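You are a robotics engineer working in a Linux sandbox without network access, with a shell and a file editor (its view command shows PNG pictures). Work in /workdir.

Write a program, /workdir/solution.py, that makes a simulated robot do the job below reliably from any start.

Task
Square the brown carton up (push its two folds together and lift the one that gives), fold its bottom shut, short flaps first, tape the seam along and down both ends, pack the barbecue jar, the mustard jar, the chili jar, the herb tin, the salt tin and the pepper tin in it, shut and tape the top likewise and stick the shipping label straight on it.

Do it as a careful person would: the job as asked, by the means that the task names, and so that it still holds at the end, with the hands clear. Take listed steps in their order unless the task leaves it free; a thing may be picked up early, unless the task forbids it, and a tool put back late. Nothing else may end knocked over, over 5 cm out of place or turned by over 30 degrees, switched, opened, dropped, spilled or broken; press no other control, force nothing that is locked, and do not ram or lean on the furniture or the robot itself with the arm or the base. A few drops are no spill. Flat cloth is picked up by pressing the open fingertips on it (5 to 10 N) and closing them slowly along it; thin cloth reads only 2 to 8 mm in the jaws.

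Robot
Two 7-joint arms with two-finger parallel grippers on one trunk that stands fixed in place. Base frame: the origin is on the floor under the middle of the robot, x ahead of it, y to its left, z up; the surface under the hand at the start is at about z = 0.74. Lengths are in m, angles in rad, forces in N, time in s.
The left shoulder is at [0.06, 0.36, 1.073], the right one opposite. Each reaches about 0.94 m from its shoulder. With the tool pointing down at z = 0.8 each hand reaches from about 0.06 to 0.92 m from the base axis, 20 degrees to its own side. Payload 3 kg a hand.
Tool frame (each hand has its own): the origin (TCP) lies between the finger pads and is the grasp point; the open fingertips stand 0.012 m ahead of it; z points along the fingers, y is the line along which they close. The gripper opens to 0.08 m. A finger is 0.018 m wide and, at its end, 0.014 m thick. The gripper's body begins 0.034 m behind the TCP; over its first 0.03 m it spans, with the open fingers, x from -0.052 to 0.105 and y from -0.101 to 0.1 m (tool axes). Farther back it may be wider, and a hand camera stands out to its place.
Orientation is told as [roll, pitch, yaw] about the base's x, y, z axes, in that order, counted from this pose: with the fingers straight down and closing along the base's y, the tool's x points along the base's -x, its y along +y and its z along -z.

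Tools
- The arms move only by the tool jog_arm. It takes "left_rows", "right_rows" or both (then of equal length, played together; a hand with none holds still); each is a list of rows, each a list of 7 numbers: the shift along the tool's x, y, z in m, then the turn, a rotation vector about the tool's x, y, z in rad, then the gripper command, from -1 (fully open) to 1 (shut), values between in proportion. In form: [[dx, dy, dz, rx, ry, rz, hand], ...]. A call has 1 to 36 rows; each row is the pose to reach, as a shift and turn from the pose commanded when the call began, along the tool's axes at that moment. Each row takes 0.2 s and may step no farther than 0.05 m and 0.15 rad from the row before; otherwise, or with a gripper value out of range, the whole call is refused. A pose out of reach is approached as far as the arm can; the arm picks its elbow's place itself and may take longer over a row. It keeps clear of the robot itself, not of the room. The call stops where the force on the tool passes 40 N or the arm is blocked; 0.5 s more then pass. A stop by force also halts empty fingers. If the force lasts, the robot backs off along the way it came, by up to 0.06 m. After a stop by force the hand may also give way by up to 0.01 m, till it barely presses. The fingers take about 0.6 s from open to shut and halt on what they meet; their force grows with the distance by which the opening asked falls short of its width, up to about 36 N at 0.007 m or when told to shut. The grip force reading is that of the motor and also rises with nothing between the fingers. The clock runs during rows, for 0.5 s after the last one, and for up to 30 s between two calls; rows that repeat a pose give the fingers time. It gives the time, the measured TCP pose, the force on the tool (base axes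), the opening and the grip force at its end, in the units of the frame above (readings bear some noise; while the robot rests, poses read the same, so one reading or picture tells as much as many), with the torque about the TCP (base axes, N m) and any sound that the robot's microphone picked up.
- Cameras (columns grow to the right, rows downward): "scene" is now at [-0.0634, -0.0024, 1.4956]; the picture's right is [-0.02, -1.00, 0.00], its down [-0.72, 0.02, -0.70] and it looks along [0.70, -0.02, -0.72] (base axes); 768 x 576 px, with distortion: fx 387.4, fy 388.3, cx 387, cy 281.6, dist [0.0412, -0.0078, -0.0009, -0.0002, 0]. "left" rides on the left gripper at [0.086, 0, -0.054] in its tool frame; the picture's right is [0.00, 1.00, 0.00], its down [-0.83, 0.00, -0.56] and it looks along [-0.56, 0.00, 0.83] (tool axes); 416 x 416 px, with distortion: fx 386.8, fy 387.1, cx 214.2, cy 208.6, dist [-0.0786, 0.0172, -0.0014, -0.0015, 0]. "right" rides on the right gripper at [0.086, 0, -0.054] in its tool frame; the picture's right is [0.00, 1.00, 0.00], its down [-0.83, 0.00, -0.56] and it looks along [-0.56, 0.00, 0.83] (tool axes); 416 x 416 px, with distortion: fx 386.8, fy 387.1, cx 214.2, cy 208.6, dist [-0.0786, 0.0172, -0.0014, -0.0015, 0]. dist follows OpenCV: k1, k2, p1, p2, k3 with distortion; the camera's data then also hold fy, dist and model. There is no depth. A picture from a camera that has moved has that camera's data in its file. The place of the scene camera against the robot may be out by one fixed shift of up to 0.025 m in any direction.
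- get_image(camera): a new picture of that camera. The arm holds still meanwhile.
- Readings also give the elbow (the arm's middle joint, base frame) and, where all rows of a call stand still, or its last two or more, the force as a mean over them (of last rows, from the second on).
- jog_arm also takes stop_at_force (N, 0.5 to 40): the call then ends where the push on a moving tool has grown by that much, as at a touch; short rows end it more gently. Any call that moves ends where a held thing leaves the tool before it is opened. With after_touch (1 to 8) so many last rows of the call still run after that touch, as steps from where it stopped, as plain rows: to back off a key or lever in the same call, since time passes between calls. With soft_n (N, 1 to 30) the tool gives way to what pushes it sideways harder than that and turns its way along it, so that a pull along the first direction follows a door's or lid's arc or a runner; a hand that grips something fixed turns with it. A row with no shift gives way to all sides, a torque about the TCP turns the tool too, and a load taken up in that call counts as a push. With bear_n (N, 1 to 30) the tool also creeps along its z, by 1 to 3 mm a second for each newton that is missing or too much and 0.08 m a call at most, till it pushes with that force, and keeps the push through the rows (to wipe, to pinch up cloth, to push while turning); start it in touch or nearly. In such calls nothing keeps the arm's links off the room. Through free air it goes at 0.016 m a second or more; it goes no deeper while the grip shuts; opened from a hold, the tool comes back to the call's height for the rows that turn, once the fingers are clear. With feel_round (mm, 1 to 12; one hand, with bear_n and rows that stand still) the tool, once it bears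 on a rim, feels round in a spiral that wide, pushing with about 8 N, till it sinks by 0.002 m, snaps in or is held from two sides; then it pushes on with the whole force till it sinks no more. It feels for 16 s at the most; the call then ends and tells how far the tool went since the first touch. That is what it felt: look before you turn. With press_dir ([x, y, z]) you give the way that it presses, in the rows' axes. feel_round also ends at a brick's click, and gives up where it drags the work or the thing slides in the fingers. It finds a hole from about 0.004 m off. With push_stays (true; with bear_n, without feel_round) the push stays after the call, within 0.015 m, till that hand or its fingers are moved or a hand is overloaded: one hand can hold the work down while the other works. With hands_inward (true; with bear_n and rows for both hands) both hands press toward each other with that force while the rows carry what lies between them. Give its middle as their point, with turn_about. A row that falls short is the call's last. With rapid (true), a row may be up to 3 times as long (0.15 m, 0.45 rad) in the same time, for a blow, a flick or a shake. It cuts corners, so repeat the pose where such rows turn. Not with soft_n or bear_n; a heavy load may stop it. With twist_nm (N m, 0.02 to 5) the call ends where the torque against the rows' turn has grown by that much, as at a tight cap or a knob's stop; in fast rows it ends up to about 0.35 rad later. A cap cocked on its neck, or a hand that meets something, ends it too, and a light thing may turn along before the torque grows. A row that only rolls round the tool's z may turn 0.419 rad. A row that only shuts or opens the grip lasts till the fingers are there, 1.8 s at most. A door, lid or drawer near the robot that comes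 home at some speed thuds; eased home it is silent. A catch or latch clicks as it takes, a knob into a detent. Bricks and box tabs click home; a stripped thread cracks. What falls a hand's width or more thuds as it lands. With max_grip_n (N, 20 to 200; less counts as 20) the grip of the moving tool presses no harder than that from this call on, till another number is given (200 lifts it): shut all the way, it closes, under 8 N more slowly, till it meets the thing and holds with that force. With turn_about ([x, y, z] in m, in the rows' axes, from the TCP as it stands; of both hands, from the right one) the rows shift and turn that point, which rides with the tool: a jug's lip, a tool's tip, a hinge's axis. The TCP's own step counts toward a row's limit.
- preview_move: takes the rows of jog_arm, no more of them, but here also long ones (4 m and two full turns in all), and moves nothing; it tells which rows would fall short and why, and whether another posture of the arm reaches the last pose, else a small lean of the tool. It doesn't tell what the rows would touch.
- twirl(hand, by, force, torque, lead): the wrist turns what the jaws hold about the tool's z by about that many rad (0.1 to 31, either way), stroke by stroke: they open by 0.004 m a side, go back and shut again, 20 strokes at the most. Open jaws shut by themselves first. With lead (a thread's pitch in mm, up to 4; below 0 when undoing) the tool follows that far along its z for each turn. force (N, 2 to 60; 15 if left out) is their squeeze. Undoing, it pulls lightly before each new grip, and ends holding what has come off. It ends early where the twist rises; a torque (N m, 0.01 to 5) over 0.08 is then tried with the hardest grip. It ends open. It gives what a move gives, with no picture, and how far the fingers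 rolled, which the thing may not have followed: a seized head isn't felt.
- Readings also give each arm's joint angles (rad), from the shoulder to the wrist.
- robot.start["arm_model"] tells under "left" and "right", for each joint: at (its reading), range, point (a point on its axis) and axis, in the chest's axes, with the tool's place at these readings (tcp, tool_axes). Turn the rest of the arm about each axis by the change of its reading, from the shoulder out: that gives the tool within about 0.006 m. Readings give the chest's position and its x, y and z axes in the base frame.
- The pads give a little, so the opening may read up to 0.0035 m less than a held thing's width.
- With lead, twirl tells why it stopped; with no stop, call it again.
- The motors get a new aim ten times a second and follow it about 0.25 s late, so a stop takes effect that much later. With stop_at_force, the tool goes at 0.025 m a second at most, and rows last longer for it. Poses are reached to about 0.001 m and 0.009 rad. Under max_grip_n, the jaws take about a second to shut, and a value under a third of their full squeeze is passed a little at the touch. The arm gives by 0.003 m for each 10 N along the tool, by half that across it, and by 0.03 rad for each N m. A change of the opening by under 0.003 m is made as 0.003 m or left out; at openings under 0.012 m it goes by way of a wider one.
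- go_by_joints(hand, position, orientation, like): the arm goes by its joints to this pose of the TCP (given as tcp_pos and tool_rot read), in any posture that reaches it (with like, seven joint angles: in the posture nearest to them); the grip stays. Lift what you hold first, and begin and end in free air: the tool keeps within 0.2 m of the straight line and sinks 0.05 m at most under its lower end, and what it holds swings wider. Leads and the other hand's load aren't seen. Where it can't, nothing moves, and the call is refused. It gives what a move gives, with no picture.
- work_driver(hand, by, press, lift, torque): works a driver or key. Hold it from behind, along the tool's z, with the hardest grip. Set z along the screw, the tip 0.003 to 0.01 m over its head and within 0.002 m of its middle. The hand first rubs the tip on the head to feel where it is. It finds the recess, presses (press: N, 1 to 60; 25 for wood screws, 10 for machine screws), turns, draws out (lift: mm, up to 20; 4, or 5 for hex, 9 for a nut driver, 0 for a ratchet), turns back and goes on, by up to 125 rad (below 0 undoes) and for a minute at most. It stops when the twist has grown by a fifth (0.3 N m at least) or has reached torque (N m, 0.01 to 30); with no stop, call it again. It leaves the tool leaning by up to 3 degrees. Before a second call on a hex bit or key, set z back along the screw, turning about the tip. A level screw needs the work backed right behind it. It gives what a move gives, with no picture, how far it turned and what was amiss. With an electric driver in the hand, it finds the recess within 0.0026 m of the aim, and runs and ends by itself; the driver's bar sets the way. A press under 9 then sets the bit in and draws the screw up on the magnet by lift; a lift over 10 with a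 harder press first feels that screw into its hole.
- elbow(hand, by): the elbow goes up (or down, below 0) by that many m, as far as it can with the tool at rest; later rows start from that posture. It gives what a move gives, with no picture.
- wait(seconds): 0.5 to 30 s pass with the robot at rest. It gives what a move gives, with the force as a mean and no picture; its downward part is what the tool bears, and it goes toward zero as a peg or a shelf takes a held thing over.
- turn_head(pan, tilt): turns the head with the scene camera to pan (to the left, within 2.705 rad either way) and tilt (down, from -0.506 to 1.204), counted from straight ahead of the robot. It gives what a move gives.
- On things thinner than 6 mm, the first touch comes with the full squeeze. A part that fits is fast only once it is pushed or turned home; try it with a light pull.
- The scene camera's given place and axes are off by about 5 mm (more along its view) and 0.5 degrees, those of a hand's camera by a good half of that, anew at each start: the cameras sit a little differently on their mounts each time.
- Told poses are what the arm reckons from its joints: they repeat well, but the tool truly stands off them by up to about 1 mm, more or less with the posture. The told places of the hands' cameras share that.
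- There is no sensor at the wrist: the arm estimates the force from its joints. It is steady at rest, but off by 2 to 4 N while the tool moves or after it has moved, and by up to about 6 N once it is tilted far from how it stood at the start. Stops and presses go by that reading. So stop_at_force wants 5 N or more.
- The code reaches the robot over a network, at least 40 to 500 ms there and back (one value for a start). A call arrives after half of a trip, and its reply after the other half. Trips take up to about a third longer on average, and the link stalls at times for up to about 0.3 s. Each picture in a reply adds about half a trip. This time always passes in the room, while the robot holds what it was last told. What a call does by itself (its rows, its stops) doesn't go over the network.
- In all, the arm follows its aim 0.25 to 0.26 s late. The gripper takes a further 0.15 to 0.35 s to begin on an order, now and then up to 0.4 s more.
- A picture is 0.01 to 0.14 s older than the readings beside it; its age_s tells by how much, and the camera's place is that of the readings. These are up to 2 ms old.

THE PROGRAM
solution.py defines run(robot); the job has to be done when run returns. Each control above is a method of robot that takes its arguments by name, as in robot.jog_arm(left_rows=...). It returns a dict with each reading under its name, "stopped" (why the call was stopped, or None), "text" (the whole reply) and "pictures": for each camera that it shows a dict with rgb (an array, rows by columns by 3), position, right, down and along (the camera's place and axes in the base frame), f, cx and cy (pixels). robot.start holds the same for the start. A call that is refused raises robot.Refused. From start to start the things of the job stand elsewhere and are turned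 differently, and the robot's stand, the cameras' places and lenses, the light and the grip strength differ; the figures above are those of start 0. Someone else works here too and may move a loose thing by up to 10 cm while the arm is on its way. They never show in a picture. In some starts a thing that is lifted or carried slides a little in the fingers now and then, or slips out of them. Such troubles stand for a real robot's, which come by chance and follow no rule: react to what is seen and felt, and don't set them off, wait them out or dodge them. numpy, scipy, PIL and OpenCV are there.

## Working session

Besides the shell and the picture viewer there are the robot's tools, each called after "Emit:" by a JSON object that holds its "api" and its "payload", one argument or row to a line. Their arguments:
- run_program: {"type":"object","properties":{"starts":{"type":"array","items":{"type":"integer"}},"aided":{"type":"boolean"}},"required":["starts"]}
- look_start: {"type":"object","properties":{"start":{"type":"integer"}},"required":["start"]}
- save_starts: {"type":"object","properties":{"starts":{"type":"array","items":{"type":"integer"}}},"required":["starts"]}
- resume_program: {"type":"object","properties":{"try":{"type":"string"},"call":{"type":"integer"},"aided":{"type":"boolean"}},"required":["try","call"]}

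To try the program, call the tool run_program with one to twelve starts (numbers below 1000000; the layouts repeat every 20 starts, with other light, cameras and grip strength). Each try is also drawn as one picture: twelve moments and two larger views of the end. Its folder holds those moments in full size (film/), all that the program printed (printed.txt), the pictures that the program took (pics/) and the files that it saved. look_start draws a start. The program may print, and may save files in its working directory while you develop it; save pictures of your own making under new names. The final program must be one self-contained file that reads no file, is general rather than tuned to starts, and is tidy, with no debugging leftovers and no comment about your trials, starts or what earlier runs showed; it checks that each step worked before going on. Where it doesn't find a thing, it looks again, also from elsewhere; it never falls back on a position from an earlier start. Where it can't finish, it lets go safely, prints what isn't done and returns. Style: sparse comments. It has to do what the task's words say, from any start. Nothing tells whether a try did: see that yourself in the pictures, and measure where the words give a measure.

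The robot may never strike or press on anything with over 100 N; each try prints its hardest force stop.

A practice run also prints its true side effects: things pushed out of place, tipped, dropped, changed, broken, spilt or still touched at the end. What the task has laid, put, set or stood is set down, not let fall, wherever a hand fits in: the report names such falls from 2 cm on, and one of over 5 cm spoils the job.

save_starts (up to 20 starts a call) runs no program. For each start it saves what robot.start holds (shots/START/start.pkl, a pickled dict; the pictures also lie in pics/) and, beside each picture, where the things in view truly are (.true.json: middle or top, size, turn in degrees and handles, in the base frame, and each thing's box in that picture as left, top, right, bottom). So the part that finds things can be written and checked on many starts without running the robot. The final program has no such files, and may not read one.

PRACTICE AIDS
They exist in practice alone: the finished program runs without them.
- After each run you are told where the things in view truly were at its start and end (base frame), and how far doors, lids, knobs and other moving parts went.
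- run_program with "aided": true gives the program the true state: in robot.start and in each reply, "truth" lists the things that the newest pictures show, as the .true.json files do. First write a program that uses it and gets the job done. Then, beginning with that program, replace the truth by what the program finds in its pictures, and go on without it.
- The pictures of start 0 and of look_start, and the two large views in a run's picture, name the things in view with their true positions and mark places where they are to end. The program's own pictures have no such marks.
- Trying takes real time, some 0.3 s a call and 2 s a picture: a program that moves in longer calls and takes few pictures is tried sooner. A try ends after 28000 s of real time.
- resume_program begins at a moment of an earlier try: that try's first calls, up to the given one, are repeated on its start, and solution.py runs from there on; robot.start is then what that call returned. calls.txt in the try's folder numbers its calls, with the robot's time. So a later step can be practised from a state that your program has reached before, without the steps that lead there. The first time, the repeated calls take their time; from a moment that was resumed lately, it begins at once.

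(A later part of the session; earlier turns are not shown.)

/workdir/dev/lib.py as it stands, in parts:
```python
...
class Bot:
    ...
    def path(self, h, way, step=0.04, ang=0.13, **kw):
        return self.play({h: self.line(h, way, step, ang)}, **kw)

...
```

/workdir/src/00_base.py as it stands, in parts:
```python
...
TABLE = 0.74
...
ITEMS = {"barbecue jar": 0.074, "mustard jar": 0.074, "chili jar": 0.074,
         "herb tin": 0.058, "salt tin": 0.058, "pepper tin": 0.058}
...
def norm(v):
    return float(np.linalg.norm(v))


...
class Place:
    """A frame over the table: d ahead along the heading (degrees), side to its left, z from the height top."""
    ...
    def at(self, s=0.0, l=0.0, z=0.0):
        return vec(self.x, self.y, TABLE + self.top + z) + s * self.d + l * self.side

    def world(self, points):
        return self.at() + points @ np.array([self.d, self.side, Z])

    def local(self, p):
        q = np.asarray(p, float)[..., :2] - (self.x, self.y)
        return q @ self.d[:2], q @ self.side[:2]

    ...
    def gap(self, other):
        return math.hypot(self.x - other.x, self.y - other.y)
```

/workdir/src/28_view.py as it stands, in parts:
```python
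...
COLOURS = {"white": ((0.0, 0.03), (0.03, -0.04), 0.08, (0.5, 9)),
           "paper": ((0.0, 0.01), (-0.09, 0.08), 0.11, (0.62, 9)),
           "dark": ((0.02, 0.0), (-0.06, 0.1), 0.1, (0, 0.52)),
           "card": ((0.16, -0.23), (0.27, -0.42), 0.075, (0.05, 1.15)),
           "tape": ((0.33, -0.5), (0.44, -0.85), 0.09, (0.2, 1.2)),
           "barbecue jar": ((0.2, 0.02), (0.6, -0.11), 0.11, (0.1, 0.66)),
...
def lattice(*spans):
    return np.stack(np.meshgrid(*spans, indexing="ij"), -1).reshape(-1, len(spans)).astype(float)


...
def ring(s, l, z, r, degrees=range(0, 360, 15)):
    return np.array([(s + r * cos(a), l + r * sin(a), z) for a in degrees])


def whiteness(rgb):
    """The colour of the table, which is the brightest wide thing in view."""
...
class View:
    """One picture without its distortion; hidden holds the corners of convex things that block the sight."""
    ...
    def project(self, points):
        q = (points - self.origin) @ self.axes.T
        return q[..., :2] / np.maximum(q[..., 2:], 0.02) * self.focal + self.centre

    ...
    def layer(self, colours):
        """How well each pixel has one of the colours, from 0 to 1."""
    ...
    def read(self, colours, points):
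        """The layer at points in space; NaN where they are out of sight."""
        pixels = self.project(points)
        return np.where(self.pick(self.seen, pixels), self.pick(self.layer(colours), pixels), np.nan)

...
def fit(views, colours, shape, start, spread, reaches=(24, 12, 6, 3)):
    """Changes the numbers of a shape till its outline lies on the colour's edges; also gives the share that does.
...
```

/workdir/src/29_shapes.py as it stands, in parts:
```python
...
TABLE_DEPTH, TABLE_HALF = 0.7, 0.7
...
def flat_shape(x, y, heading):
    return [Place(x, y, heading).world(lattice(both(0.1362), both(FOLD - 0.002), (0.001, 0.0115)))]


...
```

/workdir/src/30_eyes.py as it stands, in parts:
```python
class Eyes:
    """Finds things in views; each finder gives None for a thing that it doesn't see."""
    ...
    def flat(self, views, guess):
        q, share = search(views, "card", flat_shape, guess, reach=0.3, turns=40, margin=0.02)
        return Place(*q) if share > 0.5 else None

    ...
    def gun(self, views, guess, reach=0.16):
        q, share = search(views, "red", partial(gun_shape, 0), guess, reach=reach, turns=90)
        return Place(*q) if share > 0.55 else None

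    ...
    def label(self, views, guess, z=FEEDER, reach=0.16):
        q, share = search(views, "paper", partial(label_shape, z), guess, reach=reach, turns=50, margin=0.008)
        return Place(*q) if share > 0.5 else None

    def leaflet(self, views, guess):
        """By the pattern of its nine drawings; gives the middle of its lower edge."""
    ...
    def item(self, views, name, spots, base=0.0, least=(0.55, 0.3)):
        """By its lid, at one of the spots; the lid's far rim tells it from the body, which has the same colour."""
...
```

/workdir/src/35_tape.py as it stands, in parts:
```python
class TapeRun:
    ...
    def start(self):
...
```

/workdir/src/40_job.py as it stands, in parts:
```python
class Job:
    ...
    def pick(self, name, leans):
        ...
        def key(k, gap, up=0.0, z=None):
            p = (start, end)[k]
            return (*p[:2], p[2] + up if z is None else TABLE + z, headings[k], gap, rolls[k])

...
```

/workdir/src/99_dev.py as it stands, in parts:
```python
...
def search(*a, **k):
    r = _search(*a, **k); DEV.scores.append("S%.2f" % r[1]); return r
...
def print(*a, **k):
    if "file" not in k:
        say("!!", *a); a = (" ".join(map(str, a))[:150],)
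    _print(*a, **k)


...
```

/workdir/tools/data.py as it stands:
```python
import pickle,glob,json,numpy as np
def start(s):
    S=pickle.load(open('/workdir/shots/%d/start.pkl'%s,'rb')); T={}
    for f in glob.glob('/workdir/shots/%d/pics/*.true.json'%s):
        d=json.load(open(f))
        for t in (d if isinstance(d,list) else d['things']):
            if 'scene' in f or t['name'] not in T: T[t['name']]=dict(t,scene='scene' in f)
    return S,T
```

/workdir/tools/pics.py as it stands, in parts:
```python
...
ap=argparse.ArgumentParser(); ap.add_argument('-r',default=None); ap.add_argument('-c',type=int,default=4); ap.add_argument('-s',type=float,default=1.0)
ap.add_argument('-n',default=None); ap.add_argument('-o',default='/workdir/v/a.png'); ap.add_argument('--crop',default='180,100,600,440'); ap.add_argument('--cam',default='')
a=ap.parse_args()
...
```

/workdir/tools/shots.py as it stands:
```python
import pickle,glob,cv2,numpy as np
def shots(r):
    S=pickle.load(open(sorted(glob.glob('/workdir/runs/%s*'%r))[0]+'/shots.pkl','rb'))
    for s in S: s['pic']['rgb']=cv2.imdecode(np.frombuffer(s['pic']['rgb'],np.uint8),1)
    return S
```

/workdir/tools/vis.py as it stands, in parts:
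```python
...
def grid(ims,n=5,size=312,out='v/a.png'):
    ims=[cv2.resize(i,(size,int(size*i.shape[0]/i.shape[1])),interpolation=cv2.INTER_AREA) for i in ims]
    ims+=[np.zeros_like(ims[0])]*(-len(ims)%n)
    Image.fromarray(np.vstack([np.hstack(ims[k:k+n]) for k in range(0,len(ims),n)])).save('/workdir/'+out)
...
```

```bash
cd /workdir; cat src/99_dev.py; cat build.py
```

```text
# ---- practice overlay ----
import pickle, traceback, types, copy
DEV = types.SimpleNamespace(calls=0, truth={}, log=[], shots=[], step="", f=None, scores=[], share=0)
np.set_printoptions(precision=3, suppress=True, linewidth=220)


def say(*a):
    DEV.f.write(" ".join(map(str, a)) + "\n"); DEV.f.flush()


_call = Bot.call
def call(self, name, **kw):
    DEV.calls += 1
    rep = _call(self, name, **kw)
    if name == "get_image":
        for t in rep.get("truth") or []:
            DEV.truth[t["name"]] = dict(t, call=DEV.calls)
        pic = {k: v for k, v in rep["pictures"][kw["camera"]].items()}
        DEV.shots.append(dict(step=DEV.step, call=DEV.calls, cam=kw["camera"], pic=pic, truth=rep.get("truth"),
                              read={k: v for k, v in self.last.items() if k.startswith(("left_", "right_"))}))
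        return rep
    fr = [f for f in traceback.extract_stack() if f.filename == __file__ or "solution" in f.filename]
    where = ">".join("%s:%d" % (f.name, f.lineno) for f in fr if f.name in Job.__dict__)[-40:]
    line = "%4d %6.1f %-40s" % (DEV.calls, self.last["clock"], where)
    for h in HANDS:
        if h + "_rows" in kw or kw.get("hand") == h or name == "wait":
            line += " | %s %s F%s w%.4f q%s" % (h[0], self.pos(h), np.round(self.force(h)).astype(int), self.width(h), np.round(self.joints(h), 1))
    extra = [l for l in rep["text"].splitlines() if not l.startswith(("left_", "right_", "clock", "chest", "head", "stops so far")) and "joints allow" not in l]
    say(line.replace("  ", " "), *(" >> " + e[:170] for e in extra))
    return rep
Bot.call = call


def tr(name):
    return DEV.truth.get(name)


def true_flaps():
    return " ".join("%s=%g" % ("".join(w[0] for w in n.split()[2:]), t["now"]) for n, t in sorted(DEV.truth.items()) if "now" in t and DEV.calls - t["call"] < 2 and abs(t["now"]) > 1.5 and abs(t["now"] - 90) > 1.5)


def true_place(kind, guess, args):
    kind = kind.replace("dropped_", "").replace("fallen_", "")
    fresh = lambda n: tr(n) if tr(n) and DEV.calls - tr(n)["call"] < 2 else None
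    t = fresh({"gun": "red tape gun", "label": "shipping label", "leaflet": "leaflet", "item": guess}.get(kind, "brown carton inside")) if kind != "table" else None
    if not t:
        return None
    if kind == "flat":
        h = t["yaw"] + 90; return Place(*Place(*t["top"][:2], h).at(0.045, -0.085)[:2], h)
    if kind == "tube":
        h = t["yaw"] + 90; return Place(*Place(*t["top"][:2], h).at(0.045)[:2], h)
    if kind == "box":
        return Place(*t["top"][:2], (t["yaw"] - guess.heading + 90) % 180 - 90 + guess.heading)
    if kind == "gun":
        return Place(*Place(*t["handles"][0][:2], t["yaw"]).at(0.0585)[:2], t["yaw"])
    if kind == "leaflet":
        return Place(*Place(*t["centre"][:2], t["yaw"] + 90).at(-0.075)[:2], t["yaw"] + 90)
    return Place(*t["centre"][:2], t["yaw"] + 90 if kind == "label" else 0)


_search, _locate, _fit = search, locate, fit
def search(*a, **k):
    r = _search(*a, **k); DEV.scores.append("S%.2f" % r[1]); return r
def locate(*a, **k):
    r = _locate(*a, **k); DEV.scores.append("L%.2f" % r[1]); return r
def fit(*a, **k):
    r = _fit(*a, **k); DEV.share = r[1]; return r


def watch(kind):
    plain = getattr(Eyes, kind)
    def finder(self, views, guess, *a, **k):
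        DEV.scores = []
        f = plain(self, views, guess, *a, **k)
        t = true_place(kind, guess, a)
        if DEV.shots:
            for s in DEV.shots[-len(views):]:
                s.update(what=kind, guess=guess if isinstance(guess, str) else (guess.key(), guess.top, guess.flaps), shifts=copy.deepcopy(self.shifts), white=dict(self.white))
        err = "" if not (f and t) else "err %d mm %.1f deg" % (f.gap(t) * 1000, (f.heading - t.heading + 90) % 180 - 90)
        bad = f and t and f.gap(t) > (0.005 if views[0].on_hand and kind != "tube" else 0.02)
        if f or kind != "item" or (t and len(a[0]) > 3000):
            say("   see", kind, guess if "item" in kind else "", np.array(f.key()) if f else "NONE", *DEV.scores[-2:], "%.2f" % DEV.share, err, "BAD" if bad else "",
                *((np.round(f.flaps), "|", true_flaps()) if f and kind == "box" else ()),
                *((f and f.roll, "|", {k: v for k, v in (tr(guess) or {}).items() if k in ("centre", "tilt", "call")}) if kind == "fallen_item" else ()),
                *((f and f.roll, "|", {k: v for k, v in (tr("red tape gun") or {}).items() if k in ("centre", "yaw", "tilt", "call")}) if kind == "dropped_gun" else ()))
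        return f
    setattr(Eyes, kind, finder)
for kind in ("table", "flat", "tube", "box", "gun", "dropped_gun", "label", "leaflet", "item", "fallen_item"):
    watch(kind)

_taped = Eyes.taped
def taped(self, views, box, points):
    r = _taped(self, views, box, points); say("   see taped %.2f" % r); DEV.shots[-1]["what"] = DEV.shots[-2]["what"] = "tails"; return r
Eyes.taped = taped

_print = print
def print(*a, **k):
    if "file" not in k:
        say("!!", *a); a = (" ".join(map(str, a))[:150],)
    _print(*a, **k)


def freeze(job):
    def plain(o):
        return {k: (("Place", v.x, v.y, v.heading, v.top, v.flaps) if isinstance(v, Place) else v) for k, v in vars(o).items() if k not in ("bot", "eyes", "robot", "arm", "last")}
    return pickle.dumps(dict(job=plain(job), eyes=plain(job.eyes), bot=plain(job.bot), arm={h: vars(a) for h, a in job.bot.arm.items()}, truth=DEV.truth, calls=DEV.calls))


def thaw(job, blob):
    d = pickle.loads(blob)
    for o, n in ((job, "job"), (job.eyes, "eyes"), (job.bot, "bot")):
        for k, v in d[n].items():
            if k == "shoulder":
                continue
            setattr(o, k, Place(*v[1:]) if isinstance(v, tuple) and len(v) == 6 and v[0] == "Place" else v)
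    for h in HANDS:
        vars(job.bot.arm[h]).update(d["arm"][h])
    DEV.truth, DEV.calls = d["truth"], d["calls"]


def run(robot):
    DEV.f = open("log.txt", "w")
    if RESUME:
        robot.start.setdefault("arm_model", pickle.loads(RESUME)["model"])
        for k in ("chest position", "chest axes"):
            robot.start.setdefault(k, pickle.loads(RESUME)[k])
    job = Job(robot)
    states, first = {}, 0
    keep = {"model": robot.start["arm_model"], **{k: robot.start[k] for k in ("chest position", "chest axes")}}
    if RESUME:
        d = pickle.loads(RESUME); first = d["index"]; thaw(job, d["state"])
    try:
        for i, (name, step) in enumerate(job.steps()):
            if i < first:
                continue
            states[i] = dict(index=i, state=freeze(job), calls=DEV.calls, **keep)
            if i > LAST:
                break
            DEV.step = name; say("=== %d %s (after call %d)" % (i, name, DEV.calls))
            if not job.attempt(name, step):
                raise Trouble("gave up")
        print("END", DEV.step)
    except Exception as e:
        say(traceback.format_exc()); print("FAILED in", DEV.step, repr(e)[:200])
        try:
            for c in ("scene", "left", "right"):
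                job.bot.call("get_image", camera=c)
            say("   ", true_flaps())
        except Exception:
            pass
    pickle.dump(states, open("states.pkl", "wb"))
    for s in DEV.shots:
        s["pic"]["rgb"] = cv2.imencode(".png", np.asarray(s["pic"]["rgb"], np.uint8))[1].tobytes()
    pickle.dump(DEV.shots, open("shots.pkl", "wb"))
#!/usr/bin/env python3
"""build.py [final] [-t] [-r RUN:STEP] [-l LAST] [-x extra.py]"""
import argparse,glob,pickle,py_compile
ap=argparse.ArgumentParser(); ap.add_argument('final',nargs='?'); ap.add_argument('-t',action='store_true'); ap.add_argument('-r'); ap.add_argument('-l',type=int,default=99); ap.add_argument('-x')
a=ap.parse_args()
src=''.join(open(f).read() for f in sorted(glob.glob('/workdir/src/[0-9]*.py')) if 'dev' not in f)
if not a.final:
    blob=None
    if a.r:
        r,i=a.r.split(':'); d=sorted(glob.glob('/workdir/runs/%s*'%r))[0]
        st=pickle.load(open(d+'/states.pkl','rb'))[int(i)]; blob=pickle.dumps(st); print('resume',d.split('/')[-1],'call',st['calls'])
    src+='\n\nTRUE_EYES=%r\nLAST=%d\nRESUME=%r\n'%(a.t,a.l,blob)+open('/workdir/src/99_dev.py').read()
    if a.x: src+=open(a.x).read()
open('/workdir/solution.py','w').write(src); py_compile.compile('/workdir/solution.py',doraise=True)
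```

Emit:
{"api": "save_starts", "payload": {
  "starts": [1020,1021,1022,1023,1024,1025,1026,1027,1028,1029,1030,1031,1032,1033,1034,1035,1036,1037,1038,1039]
}}

```text
shots/1020: start.pkl, pics/000_scene.true.json, pics/000_right.true.json, pics/000_left.true.json
shots/1021: start.pkl, pics/000_scene.true.json, pics/000_right.true.json, pics/000_left.true.json
shots/1022: start.pkl, pics/000_scene.true.json, pics/000_right.true.json, pics/000_left.true.json
shots/1023: start.pkl, pics/000_scene.true.json, pics/000_right.true.json, pics/000_left.true.json
shots/1024: start.pkl, pics/000_scene.true.json, pics/000_right.true.json, pics/000_left.true.json
shots/1025: start.pkl, pics/000_scene.true.json, pics/000_right.true.json, pics/000_left.true.json
shots/1026: start.pkl, pics/000_scene.true.json, pics/000_right.true.json, pics/000_left.true.json
shots/1027: start.pkl, pics/000_scene.true.json, pics/000_right.true.json, pics/000_left.true.json
shots/1028: start.pkl, pics/000_scene.true.json, pics/000_right.true.json, pics/000_left.true.json
shots/1029: start.pkl, pics/000_scene.true.json, pics/000_right.true.json, pics/000_left.true.json
shots/1030: start.pkl, pics/000_scene.true.json, pics/000_right.true.json, pics/000_left.true.json
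shots/1031: start.pkl, pics/000_scene.true.json, pics/000_right.true.json, pics/000_left.true.json
shots/1032: start.pkl, pics/000_scene.true.json, pics/000_right.true.json, pics/000_left.true.json
shots/1033: start.pkl, pics/000_scene.true.json, pics/000_right.true.json, pics/000_left.true.json
shots/1034: start.pkl, pics/000_scene.true.json, pics/000_right.true.json, pics/000_left.true.json
shots/1035: start.pkl, pics/000_scene.true.json, pics/000_right.true.json, pics/000_left.true.json
shots/1036: start.pkl, pics/000_scene.true.json, pics/000_right.true.json, pics/000_left.true.json
shots/1037: start.pkl, pics/000_scene.true.json, pics/000_right.true.json, pics/000_left.true.json
shots/1038: start.pkl, pics/000_scene.true.json, pics/000_right.true.json, pics/000_left.true.json
shots/1039: start.pkl, pics/000_scene.true.json, pics/000_right.true.json, pics/000_left.true.json
```

Emit:
{"api": "save_starts", "payload": {
  "starts": [1040,1041,1042,1043,1044,1045,1046,1047,1048,1049,1050,1051,1052,1053,1054,1055,1056,1057,1058,1059]
}}

```text
shots/1040: start.pkl, pics/000_scene.true.json, pics/000_right.true.json, pics/000_left.true.json
shots/1041: start.pkl, pics/000_scene.true.json, pics/000_right.true.json, pics/000_left.true.json
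shots/1042: start.pkl, pics/000_scene.true.json, pics/000_right.true.json, pics/000_left.true.json
shots/1043: start.pkl, pics/000_scene.true.json, pics/000_right.true.json, pics/000_left.true.json
shots/1044: start.pkl, pics/000_scene.true.json, pics/000_right.true.json, pics/000_left.true.json
shots/1045: start.pkl, pics/000_scene.true.json, pics/000_right.true.json, pics/000_left.true.json
shots/1046: start.pkl, pics/000_scene.true.json, pics/000_right.true.json, pics/000_left.true.json
shots/1047: start.pkl, pics/000_scene.true.json, pics/000_right.true.json, pics/000_left.true.json
shots/1048: start.pkl, pics/000_scene.true.json, pics/000_right.true.json, pics/000_left.true.json
shots/1049: start.pkl, pics/000_scene.true.json, pics/000_right.true.json, pics/000_left.true.json
shots/1050: start.pkl, pics/000_scene.true.json, pics/000_right.true.json, pics/000_left.true.json
shots/1051: start.pkl, pics/000_scene.true.json, pics/000_right.true.json, pics/000_left.true.json
shots/1052: start.pkl, pics/000_scene.true.json, pics/000_right.true.json, pics/000_left.true.json
shots/1053: start.pkl, pics/000_scene.true.json, pics/000_right.true.json, pics/000_left.true.json
shots/1054: start.pkl, pics/000_scene.true.json, pics/000_right.true.json, pics/000_left.true.json
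shots/1055: start.pkl, pics/000_scene.true.json, pics/000_right.true.json, pics/000_left.true.json
shots/1056: start.pkl, pics/000_scene.true.json, pics/000_right.true.json, pics/000_left.true.json
shots/1057: start.pkl, pics/000_scene.true.json, pics/000_right.true.json, pics/000_left.true.json
shots/1058: start.pkl, pics/000_scene.true.json, pics/000_right.true.json, pics/000_left.true.json
shots/1059: start.pkl, pics/000_scene.true.json, pics/000_right.true.json, pics/000_left.true.json
```

```bash
cd /workdir && cat tools/vis.py; ls runs/095_start107 runs/095_start107/pics | head -40; cat tools/regress.py | head -40
```

```text
"""offline helpers: the program's namespace and true models"""
import sys,glob,pickle; sys.path.insert(0,'/workdir/tools')
from shots import *
from data import start
from PIL import Image
exec(''.join(open(f).read() for f in sorted(glob.glob('/workdir/src/[0-9]*.py')) if 'dev' not in f and '90_' not in f))
np.set_printoptions(precision=3,suppress=True,linewidth=200)
def T(s): return {t['name']:t for t in s['truth'] or []}
def grid(ims,n=5,size=312,out='v/a.png'):
    ims=[cv2.resize(i,(size,int(size*i.shape[0]/i.shape[1])),interpolation=cv2.INTER_AREA) for i in ims]
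    ims+=[np.zeros_like(ims[0])]*(-len(ims)%n)
    Image.fromarray(np.vstack([np.hstack(ims[k:k+n]) for k in range(0,len(ims),n)])).save('/workdir/'+out)
from functools import partial
FING=lattice(both(.012),(-.001,.03),(-.03,.013))
def pose(g,h):
    rd=g['read']; return np.array(rd[h+'_tcp_pos']),Rotation.from_euler("xyz", rd[h+"_tool_rot"]).as_matrix()@TOOL_DOWN,rd[h+'_grip_width']
def calib(S):
    W={};SH={h:[] for h in HANDS}
    for g in S:
        h=g['cam']; W.setdefault(h,whiteness(g['pic']['rgb']))
        if h!='scene' and pose(g,h)[2]>0.074:
            v=View(g['pic'],W[h],np.zeros(3)); parts=finger_shape(*pose(g,h),PAD_OUTLINE)
            q,sh=fit([v],'dark',lambda *t:[p-np.array(t)@v.axes for p in parts],(0,0,0),(.004,.004,.006)); SH[h].append([*q,sh])
    return W,{h:np.array(a) for h,a in SH.items()}
def draw(v,P,col='card, tape'):
    im=(np.clip(v.rgb*200,0,255)).astype(np.uint8); im[...,2]=np.maximum(im[...,2]*.6,v.layer(col)*160); im[v.seen==0]//=2
    mix,n=v.outline(P)
    for p in mix@v.project(np.vstack(P)): cv2.circle(im,tuple(int(a) for a in p.round()),1,(0,255,0),-1)
    return im
RUNS=['053_start0','053_start4','053_start6','053_start9','047_start11']
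def groups(r):
    S=shots(r); W,SH=calib(S); C={h:np.median(a[a[:,3]>=np.median(a[:,3]),:3],0) for h,a in SH.items()}; k=0
    while k<len(S):
        s=S[k]; grp=[s]
        if k+1<len(S) and S[k+1].get('what')==s.get('what') and S[k+1]['call']==s['call']+1: grp.append(S[k+1])
        k+=len(grp); t={}
        for g in grp: t.update(T(g))
        if s['cam']=='scene' or 'what' not in s: continue
        yield s,t,[View(g['pic'],W[g['cam']],C[g['cam']],finger_shape(*pose(g,g['cam']),FING)) for g in grp]
def views_of(S,calls):
    out=[]
    for g in S:
        if g['call'] in calls:
            h=g['cam']; src=next((k for k in S if k['call']>=g['call'] and 'shifts' in k),None)
            sh=sorted(src['shifts'][h]); sh=np.median(sh[len(sh)//2:] or [(0,0,0,0)],0)[1:]
            out.append(View(g['pic'],src['white'].get(h,whiteness(g['pic']['rgb'])),sh,finger_shape(*pose(g,h),FING) if h!='scene' else ()))
    return out
runs/095_start107:
calls.txt
film
film.png
pics
printed.txt
solution.py

runs/095_start107/pics:
000_left.json
000_left.png
000_right.json
000_right.png
000_scene.json
000_scene.png
010_scene.json
010_scene.png
019_left.json
019_left.png
020_right.json
020_right.png
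027_scene.json
027_scene.png
029_scene.json
029_scene.png
031_scene.json
031_scene.png
033_scene.json
033_scene.png
035_scene.json
035_scene.png
037_scene.json
037_scene.png
039_scene.json
039_scene.png
047_scene.json
047_scene.png
056_left.json
056_left.png
057_right.json
"""regress.py RUNGLOB...: reruns the two-view finders on stored shots"""
import sys,os; os.environ['OMP_NUM_THREADS']=os.environ['OPENBLAS_NUM_THREADS']='1'; sys.path.insert(0,'/workdir/tools')
import vis; from vis import *
from multiprocessing import Pool
cv2.setNumThreads(1)
def one(run):
    S=shots(run); E=Eyes(None); out=[]; last=[]
    s0=vis.search
    def spy(*a,**k):
        r=s0(*a,**k); last.append(r[1]); return r
    vis.search=spy
    for a,b in zip(S,S[1:]):
        if a.get('what') in ('box','flat','tube') and b.get('what')==a['what'] and (a['cam'],b['cam'])==HANDS and b['call']==a['call']+1:
            t={**T(a),**T(b)}.get('brown carton inside')
            G=Place(*a['guess'][0],a['guess'][1],a['guess'][2]); last.clear()
            f=getattr(E,a['what'])(views_of(S,[a['call'],b['call']]),G); e=h=np.nan
            if t and f:
                yaw=t['yaw']+90*(a['what']!='box'); P=Place(*t['top'][:2],yaw)
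                p=P.at(0.045,-0.085) if a['what']=='flat' else P.at(0.045) if a['what']=='tube' else P.at()
                e=norm(f.xy-p[:2])*1000; h=(f.heading-yaw+90)%180-90
            out.append((run,a['call'],a['what'],last[0],e,h,None if not f else f.flaps))
    vis.search=s0
    return out
if __name__=='__main__':
    runs=sorted(d[14:] for g in sys.argv[2:] for d in glob.glob('/workdir/runs/'+g))
    R=sum(Pool(os.cpu_count()).map(one,runs),[]); pickle.dump(R,open(sys.argv[1],'wb'))
    for w in ('flat','tube','box'):
        a=np.array([r[3:6] for r in R if r[2]==w])
        print(w,len(a),'share p0,2,10,50',np.percentile(a[:,0],[0,2,10,50]),'err p50,90,100',np.nanpercentile(a[:,1],[50,90,100]),'deg',np.nanpercentile(abs(a[:,2]),[50,90,100]))
```

```bash
cd /workdir && cat > tools/scene_test.py <<'EOF'
"""scene finders on saved starts"""
import sys,os; os.environ['OMP_NUM_THREADS']=os.environ['OPENBLAS_NUM_THREADS']='1'; sys.path.insert(0,'/workdir/tools')
import vis; from vis import *
from multiprocessing import Pool
cv2.setNumThreads(1)
def one(s):
    S,T=start(s); pic=S['pictures']['scene']; W=whiteness(pic['rgb']); E=Eyes(None)
    sc=[]
    l0=vis.locate
    def spy(*a,**k):
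        r=l0(*a,**k); sc.append(r[1]); return r
    f0=vis.fit; sh=[]
    def spy2(*a,**k):
        r=f0(*a,**k); sh.append(r[1]); return r
    vis.locate=spy; vis.fit=spy2
    v=[View(pic,W,np.zeros(3))]
    out={}
    def tru(n):
        return next((t for k,t in T.items() if n in k and t['scene']),None)
    c=T['brown carton inside']; h=c['yaw']+90; flat=Place(*Place(*c['top'][:2],h).at(0.045,-0.085)[:2],h)
    f=E.flat(v,Place(0.52,0)); out['flat']=(f and f.gap(flat),sh[-1],0)
    raw=v[0]; parts=flat_shape(*flat.key())
    shift,share=f0([raw],'card',lambda *by:[p-by@raw.axes for p in parts],(0,0,0),(0.012,)*3)
    v=[View(pic,W,shift if share>0.3 else np.zeros(3))]
    table=E.table(v,Place(flat.x-0.2,flat.y-0.05)); out['table']=(table and 0,sh[-1],0)
    table=table or Place(flat.x-0.2,flat.y-0.05)
    t=tru('tape gun')
    g=Place(*Place(*T['red tape gun']['handles'][0][:2],T['red tape gun']['yaw']).at(0.0585)[:2],T['red tape gun']['yaw']) if 'red tape gun' in T else Place(*table.at(0.25,-0.3)[:2])
    if t:
        f=E.gun(v,Place(*table.at(0.25,-0.3)[:2]),0.3); out['gun']=(f and f.gap(g),sh[-1],0)
    t=tru('leaflet')
    if t:
        f=E.leaflet(v,Place(*table.at(0.5)[:2])); out['leaflet']=(f and f.gap(Place(*Place(*t['centre'][:2],t['yaw']+90).at(-0.075)[:2])),0,0)
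    t=tru('shipping label')
    if t:
        f=E.label(v,Place(*g.at(0.03,-0.19)[:2]),reach=0.2); out['label']=(f and norm(f.xy-t['centre'][:2]),sh[-1],0)
    spots=table.world(lattice(np.arange(0,TABLE_DEPTH,0.005),np.arange(-0.3,TABLE_HALF,0.005),[0]))[:,:2]; spots=spots[g.local(spots)[1]>0.1]
    for n in ITEMS:
        t=tru(n)
        if t:
            f=E.item(v,n,spots,least=(0,-1)); out[n]=(norm(f.xy-t['centre'][:2]),sh[-1],sc[-1])
    vis.locate=l0; vis.fit=f0
    px=np.asarray(pic['rgb']).reshape(-1,3)
    return s,W,(px.max(1)>=250).mean(),out
if __name__=='__main__':
    ss=sorted(int(d) for d in os.listdir('/workdir/shots'))
    R=Pool(2).map(one,ss); pickle.dump(R,open('/workdir/v/scene.pkl','wb'))
    for s,W,clip,out in R:
        bad=[(k,v) for k,v in out.items() if v[0] is None or v[0]>0.02 or (k in ITEMS and (v[2]<0.65 or v[1]<0.4))]
        if bad or clip>0.05: print(s,W.round(),'clip %.2f'%clip,'; '.join('%s e%s sh%.2f sc%.2f'%(k,v[0] if v[0] is None else round(v[0]*1000),v[1],v[2]) for k,v in bad))
EOF
time python3 tools/scene_test.py
```

```text
4 [210. 205. 196.] clip 0.01 flat e24 sh0.84 sc0.00
5 [201. 190. 175.] clip 0.00 flat e20 sh0.76 sc0.00
7 [255. 255. 254.] clip 0.34 pepper tin e193 sh0.58 sc0.80
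8 [242. 225. 203.] clip 0.06 leaflet e45 sh0.00 sc0.00
9 [236. 217. 190.] clip 0.05 
10 [238. 230. 210.] clip 0.07 flat e22 sh0.92 sc0.00
11 [210. 205. 187.] clip 0.00 leaflet e27 sh0.00 sc0.00
15 [207. 201. 177.] clip 0.00 leaflet e24 sh0.00 sc0.00
18 [171. 159. 144.] clip 0.00 flat e20 sh0.64 sc0.00
19 [249. 234. 212.] clip 0.10 
1003 [225. 218. 195.] clip 0.02 pepper tin e395 sh0.71 sc0.80
1005 [231. 225. 214.] clip 0.04 leaflet eNone sh0.00 sc0.00
1007 [243. 230. 219.] clip 0.08 
1009 [212. 203. 193.] clip 0.01 leaflet e30 sh0.00 sc0.00
1014 [240. 228. 212.] clip 0.07 
1015 [210. 199. 179.] clip 0.00 leaflet eNone sh0.00 sc0.00
1016 [214. 204. 178.] clip 0.00 flat e22 sh0.67 sc0.00
1018 [219. 211. 186.] clip 0.01 flat e20 sh0.74 sc0.00
1020 [245. 231. 208.] clip 0.07 
1021 [223. 222. 211.] clip 0.03 flat e22 sh0.62 sc0.00
1022 [194. 188. 171.] clip 0.00 leaflet e23 sh0.00 sc0.00; barbecue jar e3 sh0.88 sc0.62
1023 [247. 234. 212.] clip 0.08 
1024 [199. 192. 180.] clip 0.00 chili jar e26 sh0.46 sc0.62
1025 [217. 203. 183.] clip 0.00 leaflet e36 sh0.00 sc0.00
1026 [240. 230. 207.] clip 0.06 flat e22 sh0.96 sc0.00
1027 [231. 237. 233.] clip 0.08 
1030 [241. 225. 202.] clip 0.07 
1031 [218. 211. 203.] clip 0.02 leaflet e36 sh0.00 sc0.00
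1032 [225. 212. 186.] clip 0.01 leaflet e20 sh0.00 sc0.00
1033 [236. 225. 213.] clip 0.05 flat e26 sh0.67 sc0.00
1035 [220. 199. 176.] clip 0.01 leaflet eNone sh0.00 sc0.00
1039 [244. 235. 208.] clip 0.07 
1040 [242. 223. 192.] clip 0.07 leaflet e23 sh0.00 sc0.00
1041 [252. 233. 201.] clip 0.10 
1042 [149. 138. 120.] clip 0.00 barbecue jar e13 sh0.71 sc0.48; pepper tin e4 sh0.92 sc0.58
1043 [240. 220. 188.] clip 0.06 
1044 [238. 226. 203.] clip 0.08 
1045 [215. 205. 184.] clip 0.00 leaflet e28 sh0.00 sc0.00
1047 [244. 232. 208.] clip 0.08 pepper tin e183 sh0.62 sc0.80
1051 [202. 182. 153.] clip 0.00 leaflet e44 sh0.00 sc0.00
1053 [243. 222. 198.] clip 0.08 flat e23 sh0.88 sc0.00
1055 [211. 200. 174.] clip 0.00 leaflet e32 sh0.00 sc0.00
1056 [230. 223. 207.] clip 0.02 flat e23 sh0.60 sc0.00
1058 [246. 221. 197.] clip 0.09 leaflet e29 sh0.00 sc0.00
real	0m42.001s
user	1m15.658s
sys	0m5.387s
```

View /workdir/runs/095_start107/pics/027_scene.png

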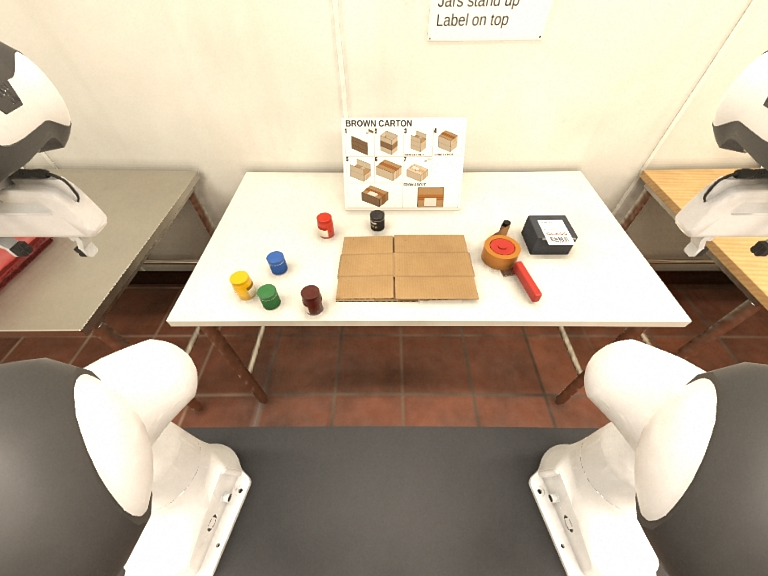

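```bash
cd /workdir && cat > tools/tints.py <<'EOF'
import sys,os; sys.path.insert(0,'/workdir/tools')
import vis; from vis import *
import matplotlib; matplotlib.use('Agg'); import matplotlib.pyplot as plt
fig,ax=plt.subplots(1,2,figsize=(15,7.5))
col=dict(zip(ITEMS,('brown','gold','red','green','blue','k')))
crops=[]
for s in sorted(int(d) for d in os.listdir('/workdir/shots')):
    S,T=start(s); pic=S['pictures']['scene']; W=whiteness(pic['rgb']); v=View(pic,W,np.zeros(3))
    c=T['brown carton inside']; h=c['yaw']+90; flat=Place(*Place(*c['top'][:2],h).at(0.045,-0.085)[:2],h); parts=flat_shape(*flat.key())
    shift,share=fit([v],'card',lambda *by:[p-by@v.axes for p in parts],(0,0,0),(0.012,)*3); v=View(pic,W,shift)
    for n in ITEMS:
        t=T.get(n)
        if not t or not t['scene']: continue
        pts=np.vstack([ring(*t['centre'][:2],TABLE+ITEMS[n],r) for r in (0.004,0.01)]); px=v.project(pts)
        tint=np.median(v.pick(v.tint,px),axis=1); l=np.median(v.pick(v.rgb.max(2),px))
        ax[0].plot(*tint,'.',color=col[n]); ax[1].plot(tint[0],l,'.',color=col[n])
        like=np.median(v.pick(v.layer(n),px))
        if like<0.8: print(s,n,tint,'%.2f like %.2f'%(l,like),W.round())
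for n,(a,b,tol,_) in COLOURS.items():
    if n in col: ax[0].plot(*zip(a,b),'-',color=col[n]); [ax[0].add_patch(plt.Circle(p,tol,fill=False,color=col[n])) for p in (a,b)]
ax[0].set_aspect('equal'); ax[0].grid(); ax[1].grid(); plt.tight_layout(); plt.savefig('/workdir/v/a.png',dpi=80)
EOF
python3 tools/tints.py
```

```text
Traceback (most recent call last):
  File "/workdir/tools/tints.py", line 3, in <module>
    import matplotlib; matplotlib.use('Agg'); import matplotlib.pyplot as plt
    ^^^^^^^^^^^^^^^^^
ModuleNotFoundError: No module named 'matplotlib'
```

```bash
cd /workdir && python3 - <<'EOF'
s=open('tools/tints.py').read()
s=s.replace("import matplotlib; matplotlib.use('Agg'); import matplotlib.pyplot as plt\nfig,ax=plt.subplots(1,2,figsize=(15,7.5))\n","")
s=s.replace("col=dict(zip(ITEMS,('brown','gold','red','green','blue','k')))","D={n:[] for n in ITEMS}")
s=s.replace("ax[0].plot(*tint,'.',color=col[n]); ax[1].plot(tint[0],l,'.',color=col[n])","D[n].append((*tint,l))")
s=s[:s.index("for n,(a,b,tol,_)")]+"for n,a in D.items(): print(n,COLOURS[n]); print(np.percentile(a,[0,5,50,95,100],axis=0).T)\n"
open('tools/tints.py','w').write(s)
EOF
python3 tools/tints.py
```

```text
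7 pepper tin [ 0.045 -0.012] 0.84 like 0.00 [255. 255. 254.]
1003 pepper tin [0.015 0.005] 0.54 like 0.29 [225. 218. 195.]
1024 chili jar [ 0.26  -0.032] 0.72 like 0.00 [199. 192. 180.]
1042 barbecue jar [ 0.528 -0.214] 0.34 like 0.42 [149. 138. 120.]
1047 pepper tin [0.006 0.017] 0.74 like 0.00 [244. 232. 208.]
barbecue jar ((0.2, 0.02), (0.6, -0.11), 0.11, (0.1, 0.66))
[[ 0.398  0.448  0.488  0.529  0.563]
 [-0.214 -0.141 -0.103 -0.079 -0.072]
 [ 0.339  0.356  0.391  0.414  0.434]]
mustard jar ((0.2, -0.95), (0.26, -2.2), 0.13, (0.4, 9))
[[ 0.19   0.222  0.234  0.246  0.254]
 [-1.566 -1.476 -1.389 -1.316 -1.263]
 [ 0.887  0.895  0.967  1.015  1.036]]
chili jar ((0.75, -0.03), (1.35, -0.35), 0.18, (0.35, 9))
[[ 0.26   1.015  1.063  1.096  1.159]
 [-0.364 -0.289 -0.242 -0.207 -0.032]
 [ 0.691  0.721  0.793  0.85   0.919]]
herb tin ((-0.22, -0.13), (-0.68, -0.5), 0.14, (0.15, 1.1))
[[-0.638 -0.599 -0.551 -0.509 -0.503]
 [-0.527 -0.483 -0.446 -0.427 -0.414]
 [ 0.423  0.457  0.5    0.546  0.558]]
salt tin ((-0.2, 0.3), (-0.55, 0.65), 0.15, (0.25, 9))
[[-0.484 -0.467 -0.445 -0.409 -0.37 ]
 [ 0.491  0.518  0.54   0.561  0.567]
 [ 0.624  0.66   0.747  0.807  0.815]]
pepper tin ((0.02, 0.0), (-0.06, 0.1), 0.1, (0, 0.52))
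[[-0.006  0.006  0.022  0.045  0.062]
 [-0.071 -0.036 -0.001  0.021  0.026]
 [ 0.219  0.243  0.264  0.291  0.835]]
```

```bash
cd /workdir && ls runs/*/log.txt | wc -l && cat runs/0[789]*/log.txt | grep -c "see item" && for r in runs/0[789]*/; do [ -f $r/log.txt ] && grep "see item" $r/log.txt | grep -v NONE | sed "s|^|$(basename $r) |"; done | python3 -c "
import sys,re,collections,numpy as np
D=collections.defaultdict(list)
for l in sys.stdin:
    m=re.search(r'^(\S+)\s+see item (\w+ \w+) .* L([\d.]+) ([\d.]+)',l)
    if m: D[m[2]].append((float(m[3]),float(m[4]),m[1]))
for n,a in D.items():
    b=np.array([x[:2] for x in a]); print(n,len(a),np.percentile(b[:,0],[0,1,5,50]),np.percentile(b[:,1],[0,1,5,50]))
"; for r in runs/0[789]*/; do [ -f $r/log.txt ] && grep "see item" $r/log.txt | grep NONE | sed "s|^|$(basename $r) |"; done | cut -c1-110 | awk '{print $1,$4,$5,$6,$7,$8}' | sort | uniq -c | tail -40
```

```text
145
2867
barbecue jar 414 [0.55 0.63 0.88 1.  ] [0.43   0.5191 0.67   0.78  ]
mustard jar 435 [0.56   0.6134 0.89   1.    ] [0.3    0.3834 0.67   0.93  ]
chili jar 479 [0.57   0.6278 0.69   1.    ] [0.31 0.36 0.61 0.75]
herb tin 461 [0.57 0.61 0.83 0.97] [0.31 0.35 0.5  0.71]
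salt tin 480 [0.55   0.5958 0.7695 0.99  ] [0.31   0.4458 0.52   0.71  ]
pepper tin 564 [0.56 0.58 0.66 1.  ] [0.33   0.3763 0.4715 0.71  ]
      1 070_start17 pepper tin NONE L0.64 0.12
      1 072_start28 chili jar NONE L0.19 0.00
      1 072_start28 chili jar NONE L0.30 0.72
      1 075_start42 pepper tin NONE L0.42 0.15
      1 075_start42 pepper tin NONE L0.46 0.23
      2 085_start65 chili jar NONE L0.19 0.00
      1 085_start65 chili jar NONE L0.69 0.27
      1 085_start65 chili jar NONE L0.74 0.21
      1 086_start27 chili jar NONE L0.31 0.58
      1 086_start27 chili jar NONE L0.53 1.00
      4 086_start46 herb tin NONE L0.19 0.00
      4 086_start46 herb tin NONE L0.20 0.00
      1 086_start46 herb tin NONE L0.35 0.20
      1 086_start46 herb tin NONE L0.36 0.17
      3 086_start46 herb tin NONE L0.36 0.20
      1 086_start46 herb tin NONE L0.36 0.21
      2 086_start46 herb tin NONE L0.54 0.26
      2 086_start46 herb tin NONE L0.82 0.26
      1 086_start46 herb tin NONE L0.83 0.28
      1 086_start46 herb tin NONE L0.88 0.27
      2 086_start46 herb tin NONE L0.91 0.23
      1 086_start46 herb tin NONE L0.91 0.27
```

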